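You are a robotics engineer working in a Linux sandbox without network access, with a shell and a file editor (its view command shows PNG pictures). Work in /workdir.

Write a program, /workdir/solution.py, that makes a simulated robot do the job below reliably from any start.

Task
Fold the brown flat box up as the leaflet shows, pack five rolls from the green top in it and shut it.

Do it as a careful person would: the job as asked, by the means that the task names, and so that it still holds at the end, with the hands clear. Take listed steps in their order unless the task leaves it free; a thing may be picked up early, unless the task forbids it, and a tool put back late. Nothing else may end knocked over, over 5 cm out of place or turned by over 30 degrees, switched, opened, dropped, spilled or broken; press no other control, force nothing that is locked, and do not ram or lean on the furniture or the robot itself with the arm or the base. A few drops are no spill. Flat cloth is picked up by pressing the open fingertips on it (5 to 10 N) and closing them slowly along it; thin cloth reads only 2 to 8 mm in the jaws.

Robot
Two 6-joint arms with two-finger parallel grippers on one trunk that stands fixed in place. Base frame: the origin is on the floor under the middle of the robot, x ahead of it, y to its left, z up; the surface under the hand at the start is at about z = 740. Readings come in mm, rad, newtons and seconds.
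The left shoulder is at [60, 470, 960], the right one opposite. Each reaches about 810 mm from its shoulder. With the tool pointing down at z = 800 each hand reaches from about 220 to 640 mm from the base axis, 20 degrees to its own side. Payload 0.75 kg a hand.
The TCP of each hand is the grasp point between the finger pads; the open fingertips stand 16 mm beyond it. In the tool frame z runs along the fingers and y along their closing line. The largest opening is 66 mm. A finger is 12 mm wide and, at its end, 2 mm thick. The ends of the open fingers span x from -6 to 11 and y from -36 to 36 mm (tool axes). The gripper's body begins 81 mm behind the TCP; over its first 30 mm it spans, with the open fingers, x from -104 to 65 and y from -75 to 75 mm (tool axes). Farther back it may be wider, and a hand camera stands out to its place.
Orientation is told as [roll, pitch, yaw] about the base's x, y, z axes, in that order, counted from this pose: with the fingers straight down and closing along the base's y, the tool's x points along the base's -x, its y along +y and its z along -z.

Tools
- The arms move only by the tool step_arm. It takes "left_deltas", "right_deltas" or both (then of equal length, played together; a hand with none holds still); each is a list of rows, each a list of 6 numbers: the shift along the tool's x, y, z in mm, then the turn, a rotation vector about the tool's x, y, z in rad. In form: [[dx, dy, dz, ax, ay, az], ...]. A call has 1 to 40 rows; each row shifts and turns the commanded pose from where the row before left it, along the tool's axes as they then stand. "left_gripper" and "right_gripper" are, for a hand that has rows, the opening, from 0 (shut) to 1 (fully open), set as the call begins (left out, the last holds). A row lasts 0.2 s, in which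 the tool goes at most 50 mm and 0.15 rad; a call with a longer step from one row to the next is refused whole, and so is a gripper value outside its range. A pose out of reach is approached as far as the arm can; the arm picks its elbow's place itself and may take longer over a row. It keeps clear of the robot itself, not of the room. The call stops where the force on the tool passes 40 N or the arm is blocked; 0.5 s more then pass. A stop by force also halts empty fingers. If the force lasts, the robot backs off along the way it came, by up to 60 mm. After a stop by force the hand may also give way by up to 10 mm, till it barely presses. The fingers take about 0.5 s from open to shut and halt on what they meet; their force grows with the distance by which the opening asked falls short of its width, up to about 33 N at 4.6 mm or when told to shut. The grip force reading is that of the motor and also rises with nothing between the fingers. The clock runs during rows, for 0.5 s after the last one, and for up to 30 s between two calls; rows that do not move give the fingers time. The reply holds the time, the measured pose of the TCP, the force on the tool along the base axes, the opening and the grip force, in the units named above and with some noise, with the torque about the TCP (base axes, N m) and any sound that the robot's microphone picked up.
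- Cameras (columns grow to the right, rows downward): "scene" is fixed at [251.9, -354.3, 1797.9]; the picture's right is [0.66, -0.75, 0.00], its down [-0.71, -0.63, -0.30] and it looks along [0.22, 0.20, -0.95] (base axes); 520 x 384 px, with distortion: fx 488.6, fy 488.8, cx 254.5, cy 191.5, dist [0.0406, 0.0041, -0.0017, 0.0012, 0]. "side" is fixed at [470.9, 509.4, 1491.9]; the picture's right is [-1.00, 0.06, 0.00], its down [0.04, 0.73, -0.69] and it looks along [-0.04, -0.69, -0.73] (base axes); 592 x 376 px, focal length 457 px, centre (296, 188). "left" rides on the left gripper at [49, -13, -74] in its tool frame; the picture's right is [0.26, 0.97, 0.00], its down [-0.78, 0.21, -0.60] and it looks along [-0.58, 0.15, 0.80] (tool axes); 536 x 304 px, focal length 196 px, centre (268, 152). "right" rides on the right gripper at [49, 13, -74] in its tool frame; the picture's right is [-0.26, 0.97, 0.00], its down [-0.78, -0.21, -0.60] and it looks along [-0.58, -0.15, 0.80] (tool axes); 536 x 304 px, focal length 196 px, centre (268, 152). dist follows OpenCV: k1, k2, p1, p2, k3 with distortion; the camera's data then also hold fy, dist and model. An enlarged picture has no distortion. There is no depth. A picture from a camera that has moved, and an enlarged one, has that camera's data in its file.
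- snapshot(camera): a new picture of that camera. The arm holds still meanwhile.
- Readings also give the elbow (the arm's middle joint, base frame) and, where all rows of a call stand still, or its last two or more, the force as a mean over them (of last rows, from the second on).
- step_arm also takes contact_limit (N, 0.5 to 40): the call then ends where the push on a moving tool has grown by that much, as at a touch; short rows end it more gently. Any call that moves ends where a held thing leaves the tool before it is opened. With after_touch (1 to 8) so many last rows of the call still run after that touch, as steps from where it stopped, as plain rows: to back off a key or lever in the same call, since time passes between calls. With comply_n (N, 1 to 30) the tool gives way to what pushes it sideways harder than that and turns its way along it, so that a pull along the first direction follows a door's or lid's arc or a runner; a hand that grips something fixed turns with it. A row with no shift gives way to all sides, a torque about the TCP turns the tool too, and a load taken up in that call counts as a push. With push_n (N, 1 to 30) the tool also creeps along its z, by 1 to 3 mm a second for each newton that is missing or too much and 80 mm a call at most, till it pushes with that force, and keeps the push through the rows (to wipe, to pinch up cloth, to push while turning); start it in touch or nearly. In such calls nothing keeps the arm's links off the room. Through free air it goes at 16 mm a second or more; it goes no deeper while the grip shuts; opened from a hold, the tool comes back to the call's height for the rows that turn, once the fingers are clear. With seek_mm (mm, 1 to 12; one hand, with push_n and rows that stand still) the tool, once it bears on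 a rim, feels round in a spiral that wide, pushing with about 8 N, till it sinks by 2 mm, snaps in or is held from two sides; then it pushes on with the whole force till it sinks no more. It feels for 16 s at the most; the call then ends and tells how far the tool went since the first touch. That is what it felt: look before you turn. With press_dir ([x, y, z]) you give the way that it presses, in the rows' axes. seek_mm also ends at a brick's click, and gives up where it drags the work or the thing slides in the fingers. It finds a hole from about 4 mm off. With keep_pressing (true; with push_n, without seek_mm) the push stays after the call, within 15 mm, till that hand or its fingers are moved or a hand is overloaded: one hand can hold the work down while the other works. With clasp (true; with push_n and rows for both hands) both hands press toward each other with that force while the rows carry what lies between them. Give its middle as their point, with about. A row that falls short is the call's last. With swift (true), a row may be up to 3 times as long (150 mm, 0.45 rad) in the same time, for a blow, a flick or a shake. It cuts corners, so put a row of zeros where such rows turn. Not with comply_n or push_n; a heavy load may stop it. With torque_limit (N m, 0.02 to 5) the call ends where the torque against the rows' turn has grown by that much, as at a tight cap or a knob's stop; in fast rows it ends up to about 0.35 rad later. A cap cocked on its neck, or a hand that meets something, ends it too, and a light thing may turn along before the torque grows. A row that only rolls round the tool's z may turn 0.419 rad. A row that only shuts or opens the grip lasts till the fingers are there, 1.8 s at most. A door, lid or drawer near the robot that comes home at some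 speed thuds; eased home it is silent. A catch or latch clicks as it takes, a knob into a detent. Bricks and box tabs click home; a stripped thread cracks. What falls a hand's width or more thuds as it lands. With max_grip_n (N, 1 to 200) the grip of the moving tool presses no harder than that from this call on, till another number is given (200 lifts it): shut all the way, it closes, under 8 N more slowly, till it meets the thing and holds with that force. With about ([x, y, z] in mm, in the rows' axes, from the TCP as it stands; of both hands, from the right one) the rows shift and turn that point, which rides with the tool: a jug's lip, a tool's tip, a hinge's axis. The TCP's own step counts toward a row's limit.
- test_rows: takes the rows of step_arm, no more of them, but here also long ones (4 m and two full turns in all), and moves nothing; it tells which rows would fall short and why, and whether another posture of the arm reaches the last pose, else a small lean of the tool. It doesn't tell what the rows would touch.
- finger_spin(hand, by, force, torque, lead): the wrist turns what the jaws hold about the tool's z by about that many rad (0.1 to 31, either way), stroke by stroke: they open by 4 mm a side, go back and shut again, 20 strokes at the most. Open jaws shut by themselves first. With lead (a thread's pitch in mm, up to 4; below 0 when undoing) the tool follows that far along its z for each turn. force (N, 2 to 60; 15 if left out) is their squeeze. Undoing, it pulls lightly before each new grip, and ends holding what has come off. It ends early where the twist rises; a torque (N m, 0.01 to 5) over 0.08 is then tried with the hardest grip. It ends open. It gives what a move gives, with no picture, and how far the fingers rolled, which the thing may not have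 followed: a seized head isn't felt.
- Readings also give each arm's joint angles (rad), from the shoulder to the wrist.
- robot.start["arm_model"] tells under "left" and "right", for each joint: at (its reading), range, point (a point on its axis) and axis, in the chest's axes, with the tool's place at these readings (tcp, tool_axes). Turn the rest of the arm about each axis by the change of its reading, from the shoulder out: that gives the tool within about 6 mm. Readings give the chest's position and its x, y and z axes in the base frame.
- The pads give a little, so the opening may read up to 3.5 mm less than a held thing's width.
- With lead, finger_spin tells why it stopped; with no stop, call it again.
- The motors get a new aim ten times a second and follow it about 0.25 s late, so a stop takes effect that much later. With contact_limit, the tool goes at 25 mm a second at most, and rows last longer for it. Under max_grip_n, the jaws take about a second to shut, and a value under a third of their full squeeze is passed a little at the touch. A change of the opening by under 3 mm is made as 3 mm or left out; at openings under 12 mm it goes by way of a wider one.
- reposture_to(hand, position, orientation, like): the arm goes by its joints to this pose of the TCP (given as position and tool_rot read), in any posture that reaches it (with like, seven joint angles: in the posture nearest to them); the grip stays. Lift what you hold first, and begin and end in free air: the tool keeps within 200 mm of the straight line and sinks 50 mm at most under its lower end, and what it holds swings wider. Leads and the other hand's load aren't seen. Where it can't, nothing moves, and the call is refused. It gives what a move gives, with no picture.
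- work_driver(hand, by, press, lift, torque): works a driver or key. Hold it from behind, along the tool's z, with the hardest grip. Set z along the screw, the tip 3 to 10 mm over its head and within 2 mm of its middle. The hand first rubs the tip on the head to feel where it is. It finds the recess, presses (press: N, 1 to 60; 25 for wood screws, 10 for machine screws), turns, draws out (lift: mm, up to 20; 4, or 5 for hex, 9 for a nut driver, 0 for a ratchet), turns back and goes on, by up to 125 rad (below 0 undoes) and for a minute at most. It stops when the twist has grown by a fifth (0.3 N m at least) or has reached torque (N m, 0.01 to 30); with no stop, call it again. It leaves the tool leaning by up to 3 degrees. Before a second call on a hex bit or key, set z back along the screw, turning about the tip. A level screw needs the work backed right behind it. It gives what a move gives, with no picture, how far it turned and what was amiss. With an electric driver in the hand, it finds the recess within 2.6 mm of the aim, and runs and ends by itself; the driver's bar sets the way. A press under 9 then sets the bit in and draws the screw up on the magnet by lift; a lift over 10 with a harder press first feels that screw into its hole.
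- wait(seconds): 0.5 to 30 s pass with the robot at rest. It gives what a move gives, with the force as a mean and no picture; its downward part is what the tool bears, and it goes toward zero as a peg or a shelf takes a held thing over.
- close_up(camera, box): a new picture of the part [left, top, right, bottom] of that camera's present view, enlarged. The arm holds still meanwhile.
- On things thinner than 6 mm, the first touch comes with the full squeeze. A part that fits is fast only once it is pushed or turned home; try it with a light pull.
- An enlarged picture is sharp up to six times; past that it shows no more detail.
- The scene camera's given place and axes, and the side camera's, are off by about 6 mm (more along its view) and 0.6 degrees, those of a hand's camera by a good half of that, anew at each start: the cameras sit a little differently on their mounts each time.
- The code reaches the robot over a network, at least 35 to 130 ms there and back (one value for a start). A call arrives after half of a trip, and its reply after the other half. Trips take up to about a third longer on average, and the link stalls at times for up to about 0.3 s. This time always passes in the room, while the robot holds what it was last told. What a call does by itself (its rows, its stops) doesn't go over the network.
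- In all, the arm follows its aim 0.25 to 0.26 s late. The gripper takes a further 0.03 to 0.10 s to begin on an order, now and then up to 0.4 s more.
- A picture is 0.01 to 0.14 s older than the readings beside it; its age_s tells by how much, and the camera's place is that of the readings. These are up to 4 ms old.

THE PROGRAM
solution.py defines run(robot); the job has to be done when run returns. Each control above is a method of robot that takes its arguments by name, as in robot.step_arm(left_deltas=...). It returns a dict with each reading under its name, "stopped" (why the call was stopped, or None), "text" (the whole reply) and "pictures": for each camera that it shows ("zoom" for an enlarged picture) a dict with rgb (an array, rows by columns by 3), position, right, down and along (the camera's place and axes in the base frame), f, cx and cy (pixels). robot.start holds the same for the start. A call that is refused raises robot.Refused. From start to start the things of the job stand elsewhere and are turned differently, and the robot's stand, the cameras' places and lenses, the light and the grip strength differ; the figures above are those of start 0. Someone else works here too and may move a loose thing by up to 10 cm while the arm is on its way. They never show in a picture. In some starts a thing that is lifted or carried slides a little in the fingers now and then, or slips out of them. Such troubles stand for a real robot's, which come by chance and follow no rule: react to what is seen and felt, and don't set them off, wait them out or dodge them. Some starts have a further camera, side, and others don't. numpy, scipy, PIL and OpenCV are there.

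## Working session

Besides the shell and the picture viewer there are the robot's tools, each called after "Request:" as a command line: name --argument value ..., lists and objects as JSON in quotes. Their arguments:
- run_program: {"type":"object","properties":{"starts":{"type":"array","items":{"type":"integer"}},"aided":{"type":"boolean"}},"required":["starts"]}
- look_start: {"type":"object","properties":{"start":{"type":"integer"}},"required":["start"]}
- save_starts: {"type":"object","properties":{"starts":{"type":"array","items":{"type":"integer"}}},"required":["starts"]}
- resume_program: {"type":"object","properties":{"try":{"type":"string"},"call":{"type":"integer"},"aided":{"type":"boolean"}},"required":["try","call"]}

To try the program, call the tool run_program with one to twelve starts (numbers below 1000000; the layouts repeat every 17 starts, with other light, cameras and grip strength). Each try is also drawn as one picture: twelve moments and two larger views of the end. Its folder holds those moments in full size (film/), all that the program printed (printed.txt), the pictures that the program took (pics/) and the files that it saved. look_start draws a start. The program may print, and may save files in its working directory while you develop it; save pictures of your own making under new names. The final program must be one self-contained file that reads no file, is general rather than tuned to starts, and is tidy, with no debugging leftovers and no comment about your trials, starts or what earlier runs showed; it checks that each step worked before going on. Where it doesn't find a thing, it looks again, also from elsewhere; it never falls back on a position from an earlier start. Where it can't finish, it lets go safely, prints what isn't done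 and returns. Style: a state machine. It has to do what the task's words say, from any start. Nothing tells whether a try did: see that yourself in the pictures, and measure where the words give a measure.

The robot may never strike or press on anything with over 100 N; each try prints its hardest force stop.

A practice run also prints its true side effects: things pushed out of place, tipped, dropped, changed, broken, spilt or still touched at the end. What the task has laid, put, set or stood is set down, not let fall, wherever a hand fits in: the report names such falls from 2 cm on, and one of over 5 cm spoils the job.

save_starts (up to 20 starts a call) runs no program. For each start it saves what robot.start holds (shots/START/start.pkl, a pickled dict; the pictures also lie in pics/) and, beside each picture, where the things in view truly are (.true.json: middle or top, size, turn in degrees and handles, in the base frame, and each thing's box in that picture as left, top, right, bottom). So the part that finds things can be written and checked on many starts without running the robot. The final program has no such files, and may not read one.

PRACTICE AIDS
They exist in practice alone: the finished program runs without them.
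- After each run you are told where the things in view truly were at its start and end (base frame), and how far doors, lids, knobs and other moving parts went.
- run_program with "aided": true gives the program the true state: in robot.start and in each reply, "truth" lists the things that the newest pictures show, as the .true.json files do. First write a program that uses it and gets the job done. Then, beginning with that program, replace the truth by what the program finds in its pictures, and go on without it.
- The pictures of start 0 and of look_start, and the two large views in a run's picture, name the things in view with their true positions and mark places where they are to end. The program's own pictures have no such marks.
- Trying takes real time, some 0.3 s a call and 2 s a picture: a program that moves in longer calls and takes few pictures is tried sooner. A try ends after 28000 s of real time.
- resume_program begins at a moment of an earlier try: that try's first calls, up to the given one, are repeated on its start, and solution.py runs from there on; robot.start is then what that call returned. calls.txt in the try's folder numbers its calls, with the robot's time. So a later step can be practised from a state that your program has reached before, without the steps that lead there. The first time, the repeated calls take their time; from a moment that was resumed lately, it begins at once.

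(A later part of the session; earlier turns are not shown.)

```bash
cd /workdir; ls; wc -l src/*; cat src/1_geometry.py
```

```text
build.py
dev
ed.py
l.sh
last.sh
lk.py
lock.sh
mock.py
mock_extra.py
p.sh
passes.py
pics
r.sh
runs
seg.sh
shots
shut.sh
solution.py
src
src_070
start0
tmp
  268 src/1_geometry.py
  357 src/2_vision.py
  114 src/3_world.py
  229 src/4_rig.py
  192 src/5_moves.py
  744 src/6_job.py
  118 src/dev.py
   17 src/x1.py
 2039 total
"""Folds a flat mailer box, packs five rolls into it and shuts it.

The box's frame has its origin under the middle of the base panel. Its x runs to the "far" side wall and its y to the
front wall. Folds are in degrees from flat, lengths in mm.
"""
import collections
import contextlib
import copy
import math
import re

import cv2
import numpy as np
from scipy.spatial.transform import Rotation


class Setback(Exception):
    """A step did not go as it should."""


# ---------------------------------------------------------------------------------------------------------- frames

DOWN = np.diag([-1.0, 1.0, -1.0])
EX, EY, EZ = np.eye(3)
TABLE_Z = 740.0


def vec(*xs):
    return np.array(xs, float)


def unit(v):
    return np.asarray(v, float) / np.linalg.norm(v)


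def sin(degrees):
    return math.sin(math.radians(degrees))


def cos(degrees):
    return math.cos(math.radians(degrees))


def xz(degrees):
    return vec(cos(degrees), 0, sin(degrees))


def bearing(v):
    return math.degrees(math.atan2(v[1], v[0]))


def turn(rotvec):
    return cv2.Rodrigues(np.asarray(rotvec, float))[0]


def turn_deg(axis, degrees):
    return turn(unit(axis) * math.radians(degrees))


def rotvec_of(rot):
    return Rotation.from_matrix(rot).as_rotvec()


def frame(rot=None, pos=None):
    t = np.eye(4)
    if rot is not None:
        t[:3, :3] = rot
    if pos is not None:
        t[:3, 3] = pos
    return t


def inverse(t):
    return frame(t[:3, :3].T, -t[:3, :3].T @ t[:3, 3])


def apply(t, points):
    return np.asarray(points, float) @ t[:3, :3].T + t[:3, 3]


def about(point, rot):
    point = np.asarray(point, float)
    return frame(rot, point - rot @ point)


def shift(*xyz):
    return frame(pos=vec(*xyz))


def nudge(x):
    return frame(turn(x[3:6]), x[:3])


def on_table(x, y, yaw=0.0):
    return frame(turn(EZ * yaw), vec(x, y, TABLE_Z))


def between(a, b, t):
    return frame(a[:3, :3] @ turn(t * rotvec_of(a[:3, :3].T @ b[:3, :3])), a[:3, 3] + t * (b[:3, 3] - a[:3, 3]))


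def apart(a, b):
    """Distance and angle between two poses."""
    d = inverse(a) @ b
    return np.linalg.norm(d[:3, 3]), math.degrees(np.linalg.norm(rotvec_of(d[:3, :3])))


def spaced(poses, step, twist):
    """The path through the poses, without the first, in steps of at most so many mm and rad."""
    out = []
    for a, b in zip(poses, poses[1:]):
        mm, degrees = apart(a, b)
        n = max(1, math.ceil(max(mm / step, math.radians(degrees) / twist) - 1e-6))
        out += [between(a, b, (i + 1) / n) for i in range(n)]
    return out


# ------------------------------------------------------------------------------------------------------------- box

CARD, HALF = 2.7, 1.35
WALL, RIM, LID = 52.9, 7.0, 153.8
FLAP_LENGTH = {"near side": 53.2, "far side": 53.2, "near wing": 44.7, "far wing": 44.7, "tuck": 45.1, "rim": 57.5}
ROLL_RADIUS, ROLL_HEIGHT, ROLLS = 27.0, 20.0, 5


def mirrored(half):
    return half + [(-x, y) for x, y in reversed(half)]


def make_panels():
    """For each panel of the flat blank: its parent, a point of its crease, the crease's axis and its outline."""
    panels = {
        "base": (None, (0, 0), (1, 0), mirrored([(106.5, -81.6), (106.5, 81.6)])),
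        "front": ("base", (0, 81.6), (1, 0), mirrored([(108.0, 81.6), (108.0, 134.5)])),
        "rim": ("front", (0, 134.5), (1, 0), mirrored([(103.8, 134.5), (103.8, 141.5)])),
        "inner": ("rim", (0, 141.5), (1, 0), mirrored([(103.6, 141.5), (100.9, 192.0)])),
        "back": ("base", (0, -81.6), (-1, 0), mirrored([(106.6, -134.4), (106.6, -81.6)])),
        "lid": ("back", (0, -134.4), (-1, 0), mirrored([(102.6, -288.4), (102.6, -134.4)])),
        "tuck": ("lid", (0, -288.2), (-1, 0), mirrored([(85.8, -333.3), (97.6, -288.2)])),
    }
    wall = [(106.5, -79.0), (159.7, -79.0), (159.7, 79.0), (106.5, 79.0)]
    ear = [(109.7, 78.2), (157.7, 78.2), (157.7, 118.2), (147.7, 137.9), (109.7, 137.9)]
    wing = [(102.2, -280.9), (146.9, -264.1), (146.9, -190.6), (138.1, -173.0), (129.2, -159.5), (120.2, -149.6),
            (111.3, -143.5), (102.2, -141.3)]
    for s, side in ((1, "far"), (-1, "near")):
        panels[side + " side"] = ("base", (s * 106.5, 0), (0, -s), [(s * x, y) for x, y in wall][::s])
        for e, end in ((1, "front"), (-1, "back")):
            outline = [(s * x, e * y) for x, y in ear][::s * e]
            panels[f"{side} {end} ear"] = (side + " side", (0, e * 78.2), (e, 0), outline)
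        panels[side + " wing"] = ("lid", (s * 102.2, 0), (0, -s), [(s * x, y) for x, y in wing][::s])
    return panels


PANELS = make_panels()
HINGES = [name for name in PANELS if name != "base"]
CORNERS = {name: np.array([(x, y, z) for z in (-CARD / 2, CARD / 2) for x, y in panel[3]])
           for name, panel in PANELS.items()}


def panel_frames(folds):
    frames = {"base": shift(0, 0, CARD / 2)}
    for name in HINGES:
        parent, point, axis, _ = PANELS[name]
        frames[name] = frames[parent] @ about(vec(*point, 0), turn(vec(*axis, 0) * math.radians(folds.get(name, 0))))
    return frames


def carried_by(hinges):
    """The panels that move with these hinges."""
    moving = set(hinges)
    for name in HINGES:
        if PANELS[name][0] in moving:
            moving.add(name)
    return moving


def crease_frame(name, along=0.0):
    """A frame on a crease of the flat blank: x points out over the flap, z up."""
    _, point, axis, _ = PANELS[name]
    a = vec(*axis, 0)
    return frame(np.column_stack([np.cross(EZ, a), -a, EZ]), vec(*point, CARD / 2) + np.abs(a) * along)


# ------------------------------------------------------------------------------------------------------------- arm

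UPPER, FORE, HAND, CROOK, SHOULDER_STOP = 305.9, 300.0, 199.7, 0.1974, 1.2217
SHOULDER = {"left": vec(60, 470, 960), "right": vec(60, -470, 960)}
OPEN = 66.0
TIP = vec(2.6, 0, 16.0)


def arm_frames(hand, q):
    """Frames of the six links; the last is the TCP."""
    s = 1.0 if hand == "right" else -1.0
    t1 = frame(turn(EZ * s * q[0]), SHOULDER[hand])
    t2 = t1 @ frame(turn(EY * q[1]))
    t3 = t2 @ shift(UPPER * math.sin(CROOK), 0, UPPER * math.cos(CROOK)) @ frame(turn(EY * q[2]))
    t4 = t3 @ shift(0, 0, FORE) @ frame(turn(EZ * s * q[3]))
    t5 = t4 @ frame(turn(EY * q[4]))
    t6 = t5 @ frame(turn(EZ * s * q[5])) @ shift(0, 0, HAND)
    return t1, t2, t3, t4, t5, t6


def wrist_from_shoulder(hand, tool):
    return tool[:3, 3] - HAND * tool[:3, 2] - SHOULDER[hand]


def joints_for(hand, tool, near=None):
    """Joint angles for a pose of the TCP, or None where it is out of reach."""
    s = 1.0 if hand == "right" else -1.0
    w = wrist_from_shoulder(hand, tool)
    d = np.linalg.norm(w)
    if not 60 < d < UPPER + FORE - 0.5:
        return None
    azimuth = math.atan2(w[1], w[0])
    lean = math.atan2(math.hypot(w[0], w[1]), w[2]) - math.acos((UPPER ** 2 + d * d - FORE ** 2) / (2 * UPPER * d))
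    bend = math.pi - math.acos((UPPER ** 2 + FORE ** 2 - d * d) / (2 * UPPER * FORE))
    r = (turn(EZ * azimuth) @ turn(EY * (lean + bend))).T @ tool[:3, :3]
    pitch = math.acos(np.clip(r[2, 2], -1, 1))
    options = []
    for k in (1, -1):
        roll = math.atan2(k * r[1, 2], k * r[0, 2])
        spin = math.atan2(k * r[2, 1], -k * r[2, 0])
        options.append(vec(s * azimuth, lean - CROOK, bend + CROOK, s * roll, k * pitch, s * spin))
    if near is None:
        return options[0]
    return min(options, key=lambda q: np.abs(q - near)[3:].sum())


def jacobian(hand, q):
    """Shift and turn of the TCP for each radian of each joint."""
    s = 1.0 if hand == "right" else -1.0
    links = arm_frames(hand, q)
    columns = []
    for link, axis in zip(links, (s * EZ, EY, EY, s * EZ, EY, s * EZ)):
        a = link[:3, :3] @ axis
        columns.append(np.concatenate([np.cross(a, links[-1][:3, 3] - link[:3, 3]), a]))
    return np.array(columns).T


def pointing(tip, toward=0.0, tilt=0.0, spin=0.0):
    """The tool with the middle of its fingertips at a point, tilted toward a bearing and spun round its own axis."""
    rot = turn_deg(EZ, toward) @ turn_deg(-EY, tilt) @ turn_deg(EZ, spin) @ DOWN
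    return frame(rot, np.asarray(tip, float) - rot @ TIP)


def spare_reach(hand, tool):
    """How much farther the arm could stretch at a pose."""
    w = wrist_from_shoulder(hand, tool)
    d = np.linalg.norm(w)
    short = min(max(math.acos(w[2] / d) - CROOK - SHOULDER_STOP, 0), 1)
    return UPPER * math.cos(short) + math.sqrt(FORE ** 2 - (UPPER * math.sin(short)) ** 2) - d


def is_handy(hand, tool):
    """Whether the arm reaches a pose with some room and with its wrist bent."""
    return spare_reach(hand, tool) > 12 and joints_for(hand, tool)[4] > 0.15


def within_reach(hand, tool, spare=14.0):
    """The pose, tilted about its fingertips as far as the arm needs to get there."""
    tip = apply(tool, TIP)
    axis = np.cross(tip - SHOULDER[hand], EZ)
    for tilt in range(0, 46):
        tilted = about(tip, turn_deg(axis, tilt)) @ tool
        if spare_reach(hand, tilted) > spare:
            return tilted
    return None
```

```bash
cd /workdir; cat src/6_job.py
```

```text
# ------------------------------------------------------------------------------------------------------------- job

PARKED = {"left": frame(DOWN, (300, 430, 1000)), "right": frame(DOWN, (300, -600, 1000))}
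SIDES_PLACE = on_table(420, -255)
FOLDING_PLACE = on_table(395, -85)
ROLL_AREA = (220, -260), (700, 340)
ROLL_SEATS = ((48, -43), (-48, -43), (48, 37), (-48, 37), (0, -3))
EARS = {end: [f"{side} {end} ear" for side in ("near", "far")] for end in ("back", "front")}
EAR_SWEEP = 168
LID_FLAPS = {"near wing": (85, 165), "far wing": (85, 165), "tuck": (55, 125)}
LOCKED = {**front_folds(90, 180), "near side": 89, "far side": 89, "near front ear": 90, "far front ear": 90}
FRONT_OPTIONS = [front_folds(front, lip) for front in range(0, 93, 6) for lip in range(0, 121, 8)]
FRONT_OPTIONS += [front_folds(90, 180)]
LOCK_OPTIONS = [{**LOCKED, **option, "near side": 74, "far side": 74} for option in FRONT_OPTIONS[:-1]] + [LOCKED]
LID_GUESSES = [{"back": back, "lid": lid} for back, lid in ((0, 0), (24, 0), (45, 15), (52, 47), (88, 90))]
LID_OPTIONS = [{"back": back, "lid": lid} for back in range(0, 91, 6) for lid in range(0, 97, 6)]


def options_for(name):
    return [{name: fold} for fold in range(0, 101, 3)]


class Job:
    """The state machine. Each state does one step, checks it and gives the next state."""

    def __init__(self, robot):
        self.robot, self.world = robot, World()
        self.left, self.right = (Hand(name, robot, self.world) for name in ("left", "right"))
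        self.left.other, self.right.other = self.right, self.left
        self.scene = View("scene", robot.start["pictures"]["scene"])
        self.rolls, self.green, self.packed = [], None, []
        self.pinning = None

    # ---- looking

    def park(self, *hands):
        for hand in hands or (self.left, self.right):
            if apart(hand.goal, PARKED[hand.name])[0] > 20:
                hand.travel(PARKED[hand.name], OPEN, above=230)

    def scene_view(self, points=None):
        """A picture from the scene camera, enlarged to the part that holds the points if there are any."""
        if points is None:
            picture = self.robot.snapshot(camera="scene")["pictures"]["scene"]
        else:
            self.scene.pose = self.world.camera(self.scene)
            at = self.scene.project(points)
            part = np.clip([*at.min(0), *at.max(0)], 0, [*self.scene.size] * 2)
            picture = self.robot.close_up(camera="scene", box=[int(v) for v in part])["pictures"]["zoom"]
        view = View("scene", picture)
        view.pose = self.world.camera(view)
        return view

    def locate(self, yaws, guesses=({},)):
        """Finds the box anywhere in the scene camera's picture, with the best of some guesses at its folds."""
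        self.park()
        view = self.scene_view()
        near = self.world.x[:2] if self.world.x[:2].any() else vec(450, -200)
        found = [(*find_box(view, {**self.world.folds(), **guess}, near, yaws), guess) for guess in guesses]
        place, quality, guess = max(found, key=lambda entry: entry[1])
        if quality < 0.3:
            raise Setback("the box is not in the picture")
        for index, (value, sigma) in enumerate(zip(place, (20, 20, 0.06))):
            self.world.reset(index, value, sigma)
        self.world.expect(guess, 8)
        self.world.see(view)

    def observe(self, hand, options=(), slack=4.0):
        """Looks at the box with a hand's camera; it may have slid by about `slack` since the last look."""
        self.world.loosen(slack, slack / 4)
        view = hand.look()
        if not (self.world.see(view, options) or self.world.see(view, options, reach=40)):
            raise Setback("the box does not look as expected")
        return view

    def look_from(self, hand, pose, options=(), slack=4.0, above=110):
        pose = within_reach(hand.name, pose)
        if pose is None:
            raise Setback("the box is out of reach")
        hand.travel(pose, OPEN, above)
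        return self.observe(hand, options, slack)

    def calibrate(self, hand, centre, views):
        """Looks at the box in several postures, which tells how far off the arm's joints read."""
        for offset, toward, tilt, spin in views:
            tip = apply(self.world.box(), centre) + offset
            back = unit((SHOULDER[hand.name] - tip) * (1, 1, 0))
            while spare_reach(hand.name, pointing(tip, toward, tilt, spin)) < 20:
                tip = tip + 10 * back
            self.look_from(hand, pointing(tip, toward, tilt, spin), slack=0.3)

    def list_rolls(self):
        """Finds the rolls on the green top and maps where the top is free."""
        self.park()
        grid = level_grid(*ROLL_AREA, 5, TABLE_Z)
        views = [self.scene_view(grid[::10, ::10].reshape(-1, 3))]
        self.left.travel(pointing(vec(500, 230, TABLE_Z + 220)), OPEN)
        views.append(self.left.look())
        self.rolls, green = [], np.zeros(grid.shape[:2], bool)
        for view in views:
            if len(self.rolls) + len(self.packed) < ROLLS:
                self.rolls += [roll for roll in find_rolls(view, *ROLL_AREA) if not self.in_box(roll)
                               and all(np.linalg.norm(roll - other) > 45 for other in self.rolls)]
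            card, seen = view.from_above(view.card, grid)
            green |= (card < -0.3) & seen
        for roll in self.rolls:
            green |= np.linalg.norm(grid[..., :2] - roll, axis=2) < ROLL_RADIUS + 14
        green = cv2.morphologyEx(green.astype(np.uint8), cv2.MORPH_CLOSE, np.ones((3, 3), np.uint8))
        margin = 5 * cv2.distanceTransform(green, cv2.DIST_L2, 5)
        self.green = [grid[margin > least][:, :2] for least in (ROLL_RADIUS + 10, ROLL_RADIUS - 2)]

    def rolls_in_box(self):
        view = self.look_from(self.left, self.world.box() @ pointing(vec(-40, 85, 125), -70, 5))
        middle = self.world.x[:2]
        return [roll for roll in find_rolls(view, middle - 110, middle + 110, TABLE_Z + CARD, 1.0)
                if self.in_box(roll)]

    def in_box(self, point):
        return (np.abs(apply(inverse(self.world.box()), vec(*point, 0))[:2]) < (106, 81)).all()

    # ---- holding and shifting the box

    def pin(self, hand):
        """Holds the base down with a hand's open fingertips, leaning away from the other hand."""
        if self.pinning is hand:
            return
        self.unpin()
        end = -1 if hand is self.right else 1

        def pose(height):
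            return self.world.box() @ pointing(vec(0, 68 * end, height + 2.3), -90 * end, 28, 180)

        hand.other.travel(self.world.box() @ pointing(vec(0, -200 * end, 110), 90 * end, 20))
        hand.travel(pose(90), 46, settle=1, tolerance=3)
        hand.move([pose(10)], step=25, settle=1)
        self.pinning = hand
        hand.send(hand.plan([pose(2)], 4, 0.1) + hand.plan([pose(1)], 0.3, 0.1, 22))

    def unpin(self):
        hand, self.pinning = self.pinning, None
        if hand:
            start = hand.goal
            hand.send(hand.plan([up(5) @ start], 2, 0.1) + hand.plan([up(95) @ start], 30, 0.1))

    def drag_blank(self):
        """Shifts and turns the flat blank, with the fingertips pressed on it, until its near side lies handy."""
        hand = self.right
        for _ in range(4):
            turned = on_table(*self.world.x[:2], np.clip(self.world.x[2], -0.15, 0.5))
            nearest = apply(turned, np.vstack(list(CORNERS.values())))[:, 0].min()
            by = max(266 - apply(turned, vec(-160, 0, 0))[0], min(200 - nearest, 0))
            askew = apart(turned, self.world.box())[1] > 9
            if -30 < by < 10 and not askew:
                return

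            def pose(height, k=0.0):
                held = pointing(vec(0, -230 if askew else -40, height))
                return between(self.world.box(), shift(by, 0, 0) @ turned, k) @ held

            self.look_from(hand, pose(70))
            hand.move([pose(10)], step=20)
            hand.send(hand.plan([pose(2)], 4, 0.1) + hand.plan([pose(1)], 0.5, 0.1, 10)
                      + hand.plan([pose(1, k) for k in (0.3, 0.6, 1)], 12, 0.05, 10)
                      + hand.plan([pose(5, 1)], 2, 0.1) + hand.plan([pose(70, 1)], 30, 0.1))
            self.locate(self.world.x[2] + np.radians(np.arange(-60, 61, 4)))

    def bring(self, goal, mm=14, degrees=4):
        """Slides the box by its near side wall until it stands at the goal."""
        hand = self.right
        for _ in range(3):
            distance, angle = apart(self.world.box(), goal)
            if distance < mm and angle < degrees:
                return
            self.unpin()
            self.park(self.left)
            across, fold = Across(hand, "near side"), max(self.world.fold("near side"), 84)

            def pose(width, lift=0.0):
                return up(lift) @ across.middle(36 * xz(fold) - HALF * EZ, fold - 90, width)

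            hand.travel(pose(40, 45), 40)
            self.observe(hand)
            hand.move([pose(40)], step=15, settle=1)
            hand.push([pose(2)], 0)
            start = self.world.box()
            path = [between(start, goal, k) @ inverse(start) @ pose(2, 1.5) for k in np.linspace(0, 1, 6)]
            hand.push(path + [up(-1.5) @ path[-1]], step=20, twist=0.06)
            self.world.moved_to(goal)
            hand.set_width(40, rows=1)
            hand.move([pose(40, 70)])
            self.observe(hand, slack=8)
        raise Setback("the box does not come to its place")

    def hold_front(self, along, lean):
        """Takes the locked front wall in the left hand's jaws."""
        hand = self.left
        across = Across(hand, "front", along, lean)
        hand.travel(across.middle(vec(-3.5, 0, 75), 0, 36), 36)
        self.observe(hand)
        hand.move([across.middle(vec(-3.5, 0, 14), 0, 36)], step=15, settle=1)
        hand.set_width(0)
        if not 5 < hand.width < 14:
            raise Setback("the front wall is not in the jaws")

    def let_front_go(self):
        self.left.set_width(34)
        self.left.move([up(65) @ self.left.goal])

    # ---- folding

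    def fold_flap(self, name, enough, last):
        """Folds a flap over with the right hand, pass by pass, until it stays up by itself."""
        hand, reached = self.right, 0.0
        for _ in range(8):
            across = Across(hand, name, FLAP_ALONG[name])
            self.look_from(hand, across.inner(vec(-45, 0, 110), 0, OPEN) @ shift(80, 0, 0), options_for(name), 10)
            if self.world.fold(name) >= enough - (6 if reached > last - 5 else 0):
                return
            work = FlapPass(across, name)
            hand.move([work.over(70), work.over()], work.width)
            self.observe(hand, slack=0.5)
            work = FlapPass(across, name)
            work.land()
            reached = work.fold(last)
            self.world.expect({name: max(rest_after(reached), work.start)}, 10)
            self.world.expect({ear: self.world.fold(ear) for ear in carried_by([name]) - {name}}, 1.5)
        raise Setback(f"the {name} does not stay up")

    def sweep_ear(self, hand, name):
        """Turns an ear in, far past its place. The finger pushes low, so that the side wall doesn't give instead."""
        def pose(fold):
            return ear_pose(hand, name, fold)

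        astride = ear_pose(hand, name, 0, OPEN, 32)
        hand.travel(up(65) @ astride, OPEN)
        self.observe(hand, slack=1)
        hand.move([up(10) @ ear_pose(hand, name, 0, OPEN, 32)], step=20, settle=1, tolerance=2)
        hand.push([ear_pose(hand, name, 0, gap=6)], 20, step=4, settle=1)
        for folds in np.split(np.linspace(0, EAR_SWEEP, 18), 6):
            hand.push([pose(fold) for fold in folds], step=6)
        hand.push([pose(EAR_SWEEP + 6)], step=8)
        hand.push([pose(fold) for fold in np.linspace(EAR_SWEEP, 75, 6)] + [up(75) @ pose(75)], step=15)
        self.world.expect({name: 85, PANELS[name][0]: 72}, 6)

    def turn_ears_in(self, hand, end):
        self.bring(FOLDING_PLACE, 20, 6)
        self.pin(hand.other)
        for name in EARS[end]:
            for _ in range(3):
                if self.world.fold(name) > 72:
                    break
                self.sweep_ear(hand, name)
                self.look_from(hand, self.world.box() @ ear_view(name), options_for(name))
            else:
                raise Setback(f"the {name} does not stay in")

    def look_at_front(self):
        """Gives the folds of the front wall and of its lip, the rim with the inner wall."""
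        across = Across(self.left, "front")
        self.look_from(self.left, across.outer(vec(75, 0, 120), -5) @ shift(45, 0, 0), FRONT_OPTIONS)
        return max(self.world.fold("front"), 0), max(self.world.fold("rim") + self.world.fold("inner"), 0)

    def lift_front(self, front, lip):
        """Goes under the raised lip and carries the front wall upright."""
        hand = self.left
        across = Across(hand, "front")

        def outer(point):
            return across.outer(point, -35)

        depth = min((lip_point(front, lip, 57.5)[2] - 2) / sin(50), 32)
        path = [lip_point(front + b, l, 57.5) - depth * xz(max(front + b + l, 50)) for b, l in ((0, lip), (0, 35), (5, 50))]
        hand.travel(outer(path[0] + vec(45, 0, 25)), OPEN)
        hand.move([outer(path[0] + vec(20, 0, 1)), outer(path[0] + vec(4, 0, 0))], step=10, settle=1)
        rise = ((10, 45, 20), (20, 42, 14), (35, 38, 14), (50, 36, 14), (65, 36, 14), (80, 36, 14), (94, 36, 14))
        path += [lip_point(*stage) for stage in rise if stage[0] > front + 5]
        hand.push([outer(point) for point in path], step=5)
        back = lip_point(70, 30, 14), lip_point(50, 25, 14), lip_point(45, 22, 14, 25), lip_point(45, 22, 70, 45)
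        hand.push([outer(point) for point in back], step=10)
        self.world.expect(front_folds(40, 24), 10)
        self.world.expect({name: self.world.fold(name) - 5 for name in ("near side", "far side")}, 6)

    def hold_side(self, name, press=0):
        """Takes a side wall in the right hand's jaws and holds it a little past upright."""
        hand, box = self.right, self.world.box()
        hand.move([up(max(TABLE_Z + 90 - hand.goal[2, 3], 0)) @ hand.goal, side_pose(box, name, 30, 90, 9, 45)],
                  48, FULL_GRIP, step=25)
        hand.move([side_pose(box, name, 30, 90, 9)], step=15, settle=1)
        hand.push([side_pose(box, name, 30, 90, 4)] + [side_pose(box, name, 30, 94)] * 2, 0)
        if press:
            hand.push([side_pose(box, name, 29.5, 94)], step=0.2, press=press)

    def let_side_go(self, name):
        hand, box = self.right, self.world.box()
        hand.push([side_pose(box, name, 30, 92)])
        hand.set_width(30, rows=1)
        hand.move([side_pose(box, name, 30, 90, 0, 50)])

    def roll_lip_over(self, lip):
        """Pushes the front wall up against the ears, sets the sides upright and squeezes the lip down inside."""
        hand = self.left
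        across = Across(hand, "front", -35, -10)
< truncated lines 303-422 >
...)

    def plan_carry(self, hand, roll, spots, others):
        """The least tilted poses in which to take a roll and to put it on the first of the spots within reach."""
        for tilt in range(0, 41, 4):
            take = self.hold_for(hand, roll, tilt, others)
            for spot in () if take is None else spots:
                put = self.hold_for(hand, spot, tilt, others)
                if put is not None:
                    return take, put, spot
        raise Setback("a roll cannot be carried to its place")

    def carry(self, hand, roll, spots, others, lift):
        """Takes a roll, lifts it by so much and sets it down on one of the spots; gives that spot."""
        for _ in range(4):
            aimed, take = roll, self.plan_carry(hand, roll, spots, others)[0]
            hand.travel(up(55 if self.in_box(roll) else 45) @ take, OPEN, above=100)
            seen = [found for found in find_rolls(hand.look(), aimed - 110, aimed + 110, take[2, 3] - 23, 1.0)
                    if all(np.linalg.norm(found - other) > 25 for other in others)]
            if not seen:
                raise Setback("a roll is not where it was")
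            roll = min(seen, key=lambda found: np.linalg.norm(found - aimed))
            if np.linalg.norm(roll - aimed) < 20:
                break
        take, put, spot = self.plan_carry(hand, roll, spots, others)
        hand.move([up(22) @ take], settle=1, tolerance=2)
        hand.move([take], step=15, settle=1)
        hand.set_width(0)
        if not 48 < hand.width < 57:
            raise Setback("the roll is not in the jaws")
        hand.taken_at = take
        hand.travel(up(lift) @ put, above=lift + 23, settle=1, tolerance=2)
        self.set_down(hand, put)
        return spot

    @staticmethod
    def set_down(hand, pose):
        hand.move([up(1) @ pose], step=15, settle=1)
        hand.taken_at, held = None, hand.width > 46
        hand.set_width(60, rows=1)
        hand.move([up(70) @ pose])
        if not held:
            raise Setback("the roll has slipped from the jaws")

    def shift_roll(self, hand, index, allowed, cost):
        """Carries a roll low over the top to the best of the allowed spots that is free."""
        others = self.rolls[:index] + self.rolls[index + 1:]
        spots = [spot for area in self.green for spot in sorted(filter(allowed, area), key=cost)
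                 if all(np.linalg.norm(spot - other) > 63 for other in others)]
        self.rolls[index] = self.carry(hand, self.rolls[index], spots, others, 27)

    @staticmethod
    def is_aside(point, margin=0):
        return (point - margin > (270, 165)).all() and np.linalg.norm(point - SHOULDER["left"][:2]) + margin < 650

    def put_rolls_aside(self):
        """Brings all rolls on the top to the left, off the place where the box is folded and near the left hand."""
        for index in sorted(range(len(self.rolls)), key=lambda i: -self.rolls[i][1]):
            if self.is_aside(self.rolls[index]):
                continue
            left, right = (np.linalg.norm(self.rolls[index] - SHOULDER[name][:2]) for name in ("left", "right"))
            if left > max(right, 680):
                self.park(self.left)
                self.shift_roll(self.right, index, lambda spot: spot[0] > 330,
                                lambda spot: np.linalg.norm(spot - (380, -10)))
                self.park(self.right)
            self.shift_roll(self.left, index, lambda spot: self.is_aside(spot, 12),
                            lambda spot: 5 * abs(spot[1] - 210) + spot[0])

    # ---- states

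    def survey(self):
        self.locate(np.radians(np.arange(-180, 180, 4)))
        self.calibrate(self.right, vec(0, -70, 0), (((-60, -50, 115), 80, 0, 0), ((-20, 70, 95), 110, 20, -90),
                                                    ((-100, 40, 95), -140, 18, -130)))
        self.park(self.right)
        self.calibrate(self.left, vec(0, 150, 0), (((-20, 90, 115), -80, 20, 0), ((-90, 70, 95), -60, 15, -45),
                                                   ((20, 70, 90), -70, 35, 50)))
        return "clear"

    def clear(self):
        for _ in range(3):
            self.list_rolls()
            if len(self.rolls) < ROLLS:
                raise Setback(f"only {len(self.rolls)} rolls are to be seen")
            if all(self.is_aside(roll) for roll in self.rolls):
                return "near_side"
            self.put_rolls_aside()
        raise Setback("the rolls do not stay aside")

    def near_side(self):
        self.park(self.left)
        if self.world.fold("near side") < 30:
            self.drag_blank()
        self.fold_flap("near side", 78, 148)
        return "far_side"

    def far_side(self):
        self.bring(SIDES_PLACE)
        self.fold_flap("far side", 78, 148)
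        return "lip"

    def lip(self):
        self.bring(SIDES_PLACE, 35, 12)
        self.fold_flap("rim", 20, 64)
        return "back_ears"

    def back_ears(self):
        self.turn_ears_in(self.right, "back")
        return "front_ears"

    def front_ears(self):
        self.turn_ears_in(self.left, "front")
        return "front_wall"

    def front_wall(self):
        self.bring(FOLDING_PLACE, 30, 10)
        self.pin(self.right)
        for _ in range(4):
            front, lip = self.look_at_front()
            if front > 26:
                return "lock"
            self.lift_front(front, max(lip, 15))
        raise Setback("the front wall does not stay up")

    def lock(self):
        lip = self.world.fold("rim") + self.world.fold("inner")
        if lip < 150:
            self.left.clicks = 0
            self.roll_lip_over(lip)
            self.click_tabs(-40)
        self.unpin()
        self.check_front()
        for along in (40, -40):
            if self.left.clicks < 2:
                self.park(self.right)
                self.hold_front(along, -22)
                self.click_tabs(along)
                self.check_front()
        return "lid_flaps"

    def lid_flaps(self):
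        self.park(self.left)
        for name, (enough, last) in LID_FLAPS.items():
            if self.world.fold(name) < enough:
                self.bring(on_table(418, -110), 60 if name != "near wing" or self.world.x[0] > 408 else 8, 10)
                self.fold_flap(name, enough, last)
        return "to_rolls"

    def to_rolls(self):
        self.bring(FOLDING_PLACE, 50, 10)
        self.right.travel(self.world.box() @ pointing(vec(0, -220, 110), 90, 20), OPEN)
        self.hold_front(-40, -22)
        start, held = self.world.box(), self.left.goal
        goal = on_table(395, min(60, *(roll[1] - 148 for roll in self.rolls)))
        self.left.push([up(1) @ between(start, goal, k) @ inverse(start) @ held for k in (0.3, 0.6, 1)],
                       step=15, settle=1)
        self.world.moved_to(goal)
        self.let_front_go()
        return "back_wall"

    def back_wall(self):
        for _ in range(3):
            if self.look_at_lid()[0] > 15:
                self.park(self.right)
                return "pack"
            self.crease_back()
        raise Setback("the lid does not stay off the top")

    def crease_back(self):
        """Tips the empty box forward, goes under the lid and raises it once, so that it stays off the top."""
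        left, right = self.left, self.right
        self.hold_front(0, 0)
        across, box, held = Across(right, "back"), self.world.box(), left.goal
        right.travel(across.inner(vec(250, 0, 40), -45, 20), 20, above=150)

        def tipped(angle):
            return box @ about(vec(0, 83, 0), turn_deg(-EX, angle)) @ inverse(box) @ held

        left.push([tipped(angle) for angle in (5, 10, 17)], twist=0.06)
        right.push([paddle(across, back, lid, width=20) for back, lid in ((14, 0), (20, 2), (25, 4))], step=16)
        left.push([tipped(angle) for angle in (12, 6, 0)], twist=0.06, press=3)
        rise = (33, 7), (42, 9), (52, 11), (62, 12), (72, 12), (80, 12)
        right.push([paddle(across, back, lid, width=20) for back, lid in rise], step=14)
        right.push([paddle(across, back, lid, width=20) for back, lid in rise[-2::-1] + ((22, 3), (12, 0))]
                   + [across.inner(vec(260, 0, 45), -45, 20)], step=20)
        self.let_front_go()
        self.world.expect({"back": 24, "lid": 0}, 8)

    def look_at_lid(self):
        """Gives the folds of the back wall and of the lid."""
        self.look_from(self.right, self.world.box() @ pointing(vec(-150, -170, 200), 20, 5), LID_OPTIONS, above=200)
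        return self.world.fold("back"), self.world.fold("lid")

    def pack(self):
        for _ in range(ROLLS + 3):
            inside = self.rolls_in_box()
            seats = {seat: apply(self.world.box(), vec(*seat, 0))[:2] for seat in ROLL_SEATS}
            self.packed = [seat for seat in self.packed if any(np.linalg.norm(seats[seat] - roll) < 14 for roll in inside)]
            if len(self.packed) == ROLLS:
                return "shut"
            strays = [roll for roll in inside if all(np.linalg.norm(seats[seat] - roll) >= 14 for seat in self.packed)]
            if not (strays or self.rolls):
                self.list_rolls()
            if not (strays or self.rolls):
                raise Setback("a roll is missing")
            seat = next(seat for seat in ROLL_SEATS if seat not in self.packed)
            roll = strays[0] if strays else self.rolls.pop(0)
            others = [other for other in inside + self.rolls if other is not roll]
            self.carry(self.left, roll, [seats[seat]], others, 24 if strays else 62)
            self.packed.append(seat)
        raise Setback("the rolls do not stay in their places")

    def shut(self):
        back, lid = self.look_at_lid()
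        front, behind = Across(self.left, "front"), Across(self.right, "back")
        self.look_from(self.left, poke(front, 125, 80, -35))
        self.left.move([poke(front, 100, 42), poke(front, 83, 42)], 0, step=12, settle=1)
        self.right.travel(behind.inner(vec(260, 0, 45), -45, 20), 20, above=200)
        if lid < 25:
            self.swing_lid_up(behind, back + 0.7 * lid - 9)
        else:
            self.push_back_wall_up(behind, back, lid)
        for rise in (36, 30, 25):
            reached = self.lower_lid(behind, rise)
        if reached > 33:
            raise Setback("the lid's wings do not go in")
        self.tuck_in(front, behind, reached)
        for rise in (7, 3):
            self.lower_lid(behind, rise)
        off = paddle(behind, 90, 84, 48)
        self.right.send(self.right.plan([off], 1, 0.1) + self.right.plan([off @ shift(0, 0, -70)], 20, 0.1))
        self.world.expect({"back": 88, "lid": 90, "tuck": 88, "near wing": 88, "far wing": 88,
                           "near back ear": 90, "far back ear": 90}, 2)
        return "check"

    def check(self):
        hand = self.left

        def pose(height):
            return self.world.box() @ pointing(vec(0, 55, height), 0, 0, 90)

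        self.park(self.right)
        for least in (-9, 3, 6):
            self.look_from(hand, self.world.box() @ pointing(vec(-30, 150, 110), -70, 10), LID_OPTIONS)
            gap = 180 - self.world.fold("back") - self.world.fold("lid")
            if gap > 14:
                break
            if gap < least:
                self.park()
                return "done"
            hand.travel(pose(100), 50)
            hand.move([pose(90)], step=10, settle=1)
            hand.push([pose(60), pose(54)], step=4, press=2 + max(least, 0), settle=2)
            hand.send(hand.plan([pose(60)], 2, 0.1) + hand.plan([pose(110)], 25, 0.1))
        raise Setback("the lid does not stay shut")

    def let_go(self):
        """Sets down what is carried, opens both hands and lifts them clear."""
        self.pinning = None
        for hand in (self.left, self.right):
            hand.drop_plans()
            back, hand.taken_at = hand.taken_at, None
            if back is not None and hand.width > 46:
                hand.travel(up(30) @ back, above=90)
                self.set_down(hand, back)
            elif hand.pose[2, 3] < TABLE_Z + 130:
                hand.set_width(min(max(hand.width + 12, 30), OPEN), grip=FULL_GRIP)
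                hand.move([hand.pose @ shift(0, 0, -75)], step=15)

    def recover(self, unsure):
        """Lets go, finds the box again and measures the folds that were being worked on."""
        self.let_go()
        guesses = LID_GUESSES if LID_OPTIONS in unsure else [{}]
        self.locate(self.world.x[2] + np.radians(np.arange(-45, 46, 3)), guesses)
        if unsure:
            view = self.scene_view(apply(self.world.box(), level_grid((-190, -360), (191, 221), 20, 40).reshape(-1, 3)))
            for options in unsure:
                self.world.see(view, options, reach=24)


Step = collections.namedtuple("Step", "words retry unsure")
STEPS = {
    "survey": Step("finding the box", "survey", []),
    "clear": Step("putting the rolls aside", "clear", []),
    "near_side": Step("folding up the near side", "near_side", [options_for("near side")]),
    "far_side": Step("folding up the far side", "far_side", [options_for("far side")]),
    "lip": Step("creasing the front wall's lip", "lip", [FRONT_OPTIONS]),
    "back_ears": Step("turning in the back ears", "back_ears", [options_for(ear) for ear in EARS["back"]]),
    "front_ears": Step("turning in the front ears", "front_ears", [options_for(ear) for ear in EARS["front"]]),
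    "front_wall": Step("folding up the front wall", "front_wall", [FRONT_OPTIONS]),
    "lock": Step("locking the front wall", "front_wall", [LOCK_OPTIONS]),
    "lid_flaps": Step("folding the lid's flaps", "lid_flaps", [options_for(flap) for flap in LID_FLAPS]),
    "to_rolls": Step("bringing the box to the rolls", "to_rolls", []),
    "back_wall": Step("creasing the back wall", "back_wall", [LID_OPTIONS]),
    "pack": Step("packing the rolls", "pack", []),
    "shut": Step("shutting the lid", "shut", [LID_OPTIONS, options_for("tuck")]),
    "check": Step("pressing the lid home", "shut", [LID_OPTIONS, options_for("tuck")]),
}
TRIES = 6


def run(robot, job=None, state="survey"):
    job = job or Job(robot)
    setbacks, failed = collections.Counter(), None
    while state != "done" and max(setbacks.values(), default=0) < TRIES:
        try:
            if failed:
                job.recover(STEPS[failed].unsure)
            failed = None
            state = getattr(job, state)()
        except (Setback, robot.Refused) as trouble:
            failed = failed or state
            print(f"Setback in {STEPS[failed].words}: {trouble}")
            setbacks[failed] += 1
            state = STEPS[failed].retry
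    if state == "done":
        print("The box is folded, packed with five rolls and shut.")
        return
    with contextlib.suppress(Setback, robot.Refused):
        job.let_go()
        job.park()
    print("Not done:", ", ".join(step.words for step in list(STEPS.values())[list(STEPS).index(state):]))
```

```bash
cd /workdir; sed -n 298,426p src/6_job.py
```

```text
    def roll_lip_over(self, lip):
        """Pushes the front wall up against the ears, sets the sides upright and squeezes the lip down inside."""
        hand = self.left
        across = Across(hand, "front", -35, -10)

        def pose(point, roll, width):
            return across.inner(point + 3 * xz(roll), roll, width)

        def fold_to(stages, width):
            hand.push([pose(lip_point(b, l, 33), roll, width) for b, l, roll in stages], width,
                      step=4, settle=1, tolerance=2)

        hand.travel(pose(vec(140, 0, 45), -42, 4), 4, above=150)
        self.unpin()
        self.hold_side("near side", press=7)
        hand.move([pose(vec(122, 0, 22), -42, 4)], step=15, settle=1)
        hand.push([pose(vec(90, 0, 24), -42, 4), pose(lip_point(30, lip, 33), -42, 4)], step=6)
        fold_to(((45, lip, -44), (65, max(lip, 25), -42), (85, max(lip, 30), -36)), 4)
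        fold_to(((92, max(lip, 40), -32), (92, max(lip, 60), -30)), 50)
        fold_to(((92, 82, -28),), 50)
        self.let_side_go("near side")
        self.hold_side("far side")
        self.let_side_go("far side")
        self.world.expect({**LOCKED, **front_folds(90, 82)}, 3)
        self.observe(self.right)
        self.push_lip_down()
        self.world.expect(LOCKED, 2)

    def push_lip_down(self):
        """Leads the inner wall down to the front wall. At last the jaws are rolled, to lift its tabs over the base."""
        hand = self.left
        across = Across(hand, "front", -35)
        for fold, roll, r, press in ((92, -25, 38, 4), (112, -20, 40, 5), (130, -12, 43, 5), (145, -3, 47, 5),
                                     (154, 6, 51, 5), (160, 14, 52, 4), (180, 14, 52, 3)):
            point = lip_point(90, fold, r) + 3 * xz(roll) * np.clip((150 - fold) / 40, 0, 1)
            top = vec(HALF, 0, WALL) - point
            width = max(top[0] / cos(roll), top @ xz(roll - PAD_SLOPE))
            pose = across.inner(point, roll, width, np.interp(roll, (-20, 6), (-10, -22)))
            hand.push([pose], width if fold < 180 else 0, FULL_GRIP, step=4, twist=0.06, press=press,
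                      at=-across.side * width / 2 * (fold < 150))
        hand.set_width(0, rows=3)
        if hand.width > 21:
            raise Setback("the inner wall does not come to the front wall")

    def click_tabs(self, along):
        """Squeezes the two front walls together and rocks them until the tabs have clicked into the base."""
        hand = self.left
        across = Across(hand, "front", along, -22)

        def pose(width, height, roll):
            return across.middle(vec(-3.5, 0, height), roll, width)

        if hand.clicks < 2:
            hand.set_width(36, grip=FULL_GRIP)
            hand.move([pose(36, 22, -6)], step=15, settle=1)
            hand.set_width(0, rows=3)
        for roll in (0, 5, 10, 15, 18):
            if hand.clicks < 2:
                hand.push([pose(10, 22, roll)], twist=0.03, press=4)
        hand.push([pose(10, 22, 0)], press=2)
        hand.set_width(40)
        hand.move([pose(40, 80, 0)])

    def check_front(self):
        front, lip = self.look_at_front()
        if front < 84 or lip < 150:
            raise Setback("the front wall has not locked")
        self.world.expect(LOCKED, 1)

    # ---- lid

    def swing_lid_up(self, across, low):
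        """Goes under the open lid and carries it over the upright back wall."""
        hand = self.right
        hand.move([paddle(across, low, 0, width=20)], step=16)
        rise = [stage for stage in ((25, 4), (33, 7), (42, 9), (52, 11), (62, 12), (72, 12), (82, 12), (90, 13))
                if stage[0] > low + 5]
        hand.push([paddle(across, *stage, width=np.interp(stage[0], (25, 55), (20, OPEN))) for stage in rise], OPEN,
                  step=14)
        for stages in (((22, 122), (29, 100), (35, 76)), ((40, 58), (46, 53))):
            hand.push([paddle(across, 90, lid, at) for lid, at in stages], step=8, settle=1)

    def push_back_wall_up(self, across, back, lid):
        """Sets the back wall upright under a lid that is folded already, and slides one finger up onto the lid."""
        hand = self.right
        path = [across.inner(44 * xz(fold) + 4.5 * EX, -45, 20) for fold in np.linspace(back - 30, 91, 6)]
        hand.move([shift(*across.frame[:3, 0] * 50) @ path[0], path[0]], step=25, settle=1)
        hand.push(path, step=5, settle=1)
        hand.push([across.inner(vec(3, 0, WALL + 2), -45, 20)], step=3)
        for at, width in ((8, 20), (22, 35), (36, 50), (50, OPEN)):
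            hand.push([paddle(across, 90, lid + 4, at, width)], width, step=5)

    def lower_lid(self, across, rise):
        """Presses the lid down, as hard as its wings need, until it is open by this angle; gives the angle reached."""
        hand, goal, press = self.right, paddle(across, 90, 90 - rise, 48), self.right.press
        fingertip = TIP - across.side * OPEN / 2 * EY
        for _ in range(4):
            hand.push([goal], step=3, press=press, at=-across.side * OPEN / 2)
            miss = (apply(hand.pose, fingertip) - apply(goal, fingertip)) @ across.frame[:3, :3] @ xz(90 - rise)
            if miss < 1.5 or press >= 18:
                break
            press = min(press + 0.6 * miss, 18)
        return rise + math.degrees(miss / 48)

    def tuck_in(self, front, behind, rise):
        """Holds the tuck flap bent in while the lid comes down, until its end is behind the front wall."""
        hand, tuck = self.left, self.world.fold("tuck")
        hand.move([poke(front, 115, 50), poke(front, 115, 105), poke(front, *tuck_face(rise, tuck, 32, 10))],
                  step=15, settle=1)
        for folds in ((tuck, 80, 100), (118,)):
            hand.push([poke(front, *tuck_face(rise, fold, 32)) for fold in folds], step=6, settle=1)
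        for aim, fold, r in ((20, 118, 30), (16, 114, 27), (12, 108, 22)):
            rise = max(self.lower_lid(behind, aim), 12)
            hand.push([poke(front, *tuck_face(rise, fold, r))], step=4)
        hand.move([poke(front, 100, 68), poke(front, 130, 100)], step=15)

    # ---- rolls

    def hold_for(self, hand, point, tilt, others):
        """The pose in which a hand has a roll at a point of the top or of the box, or None."""
        if not self.in_box(point):
            return roll_hold(hand.name, point, tilt, others)
        return roll_hold(hand.name, point, tilt, others, TABLE_Z + CARD,
                         lambda pose: clear_of_walls(self.world.box(), pose))

    def plan_carry(self, hand, roll, spots, others):
        """The least tilted poses in which to take a roll and to put it on the first of the spots within reach."""
        for tilt in range(0, 41, 4):
```

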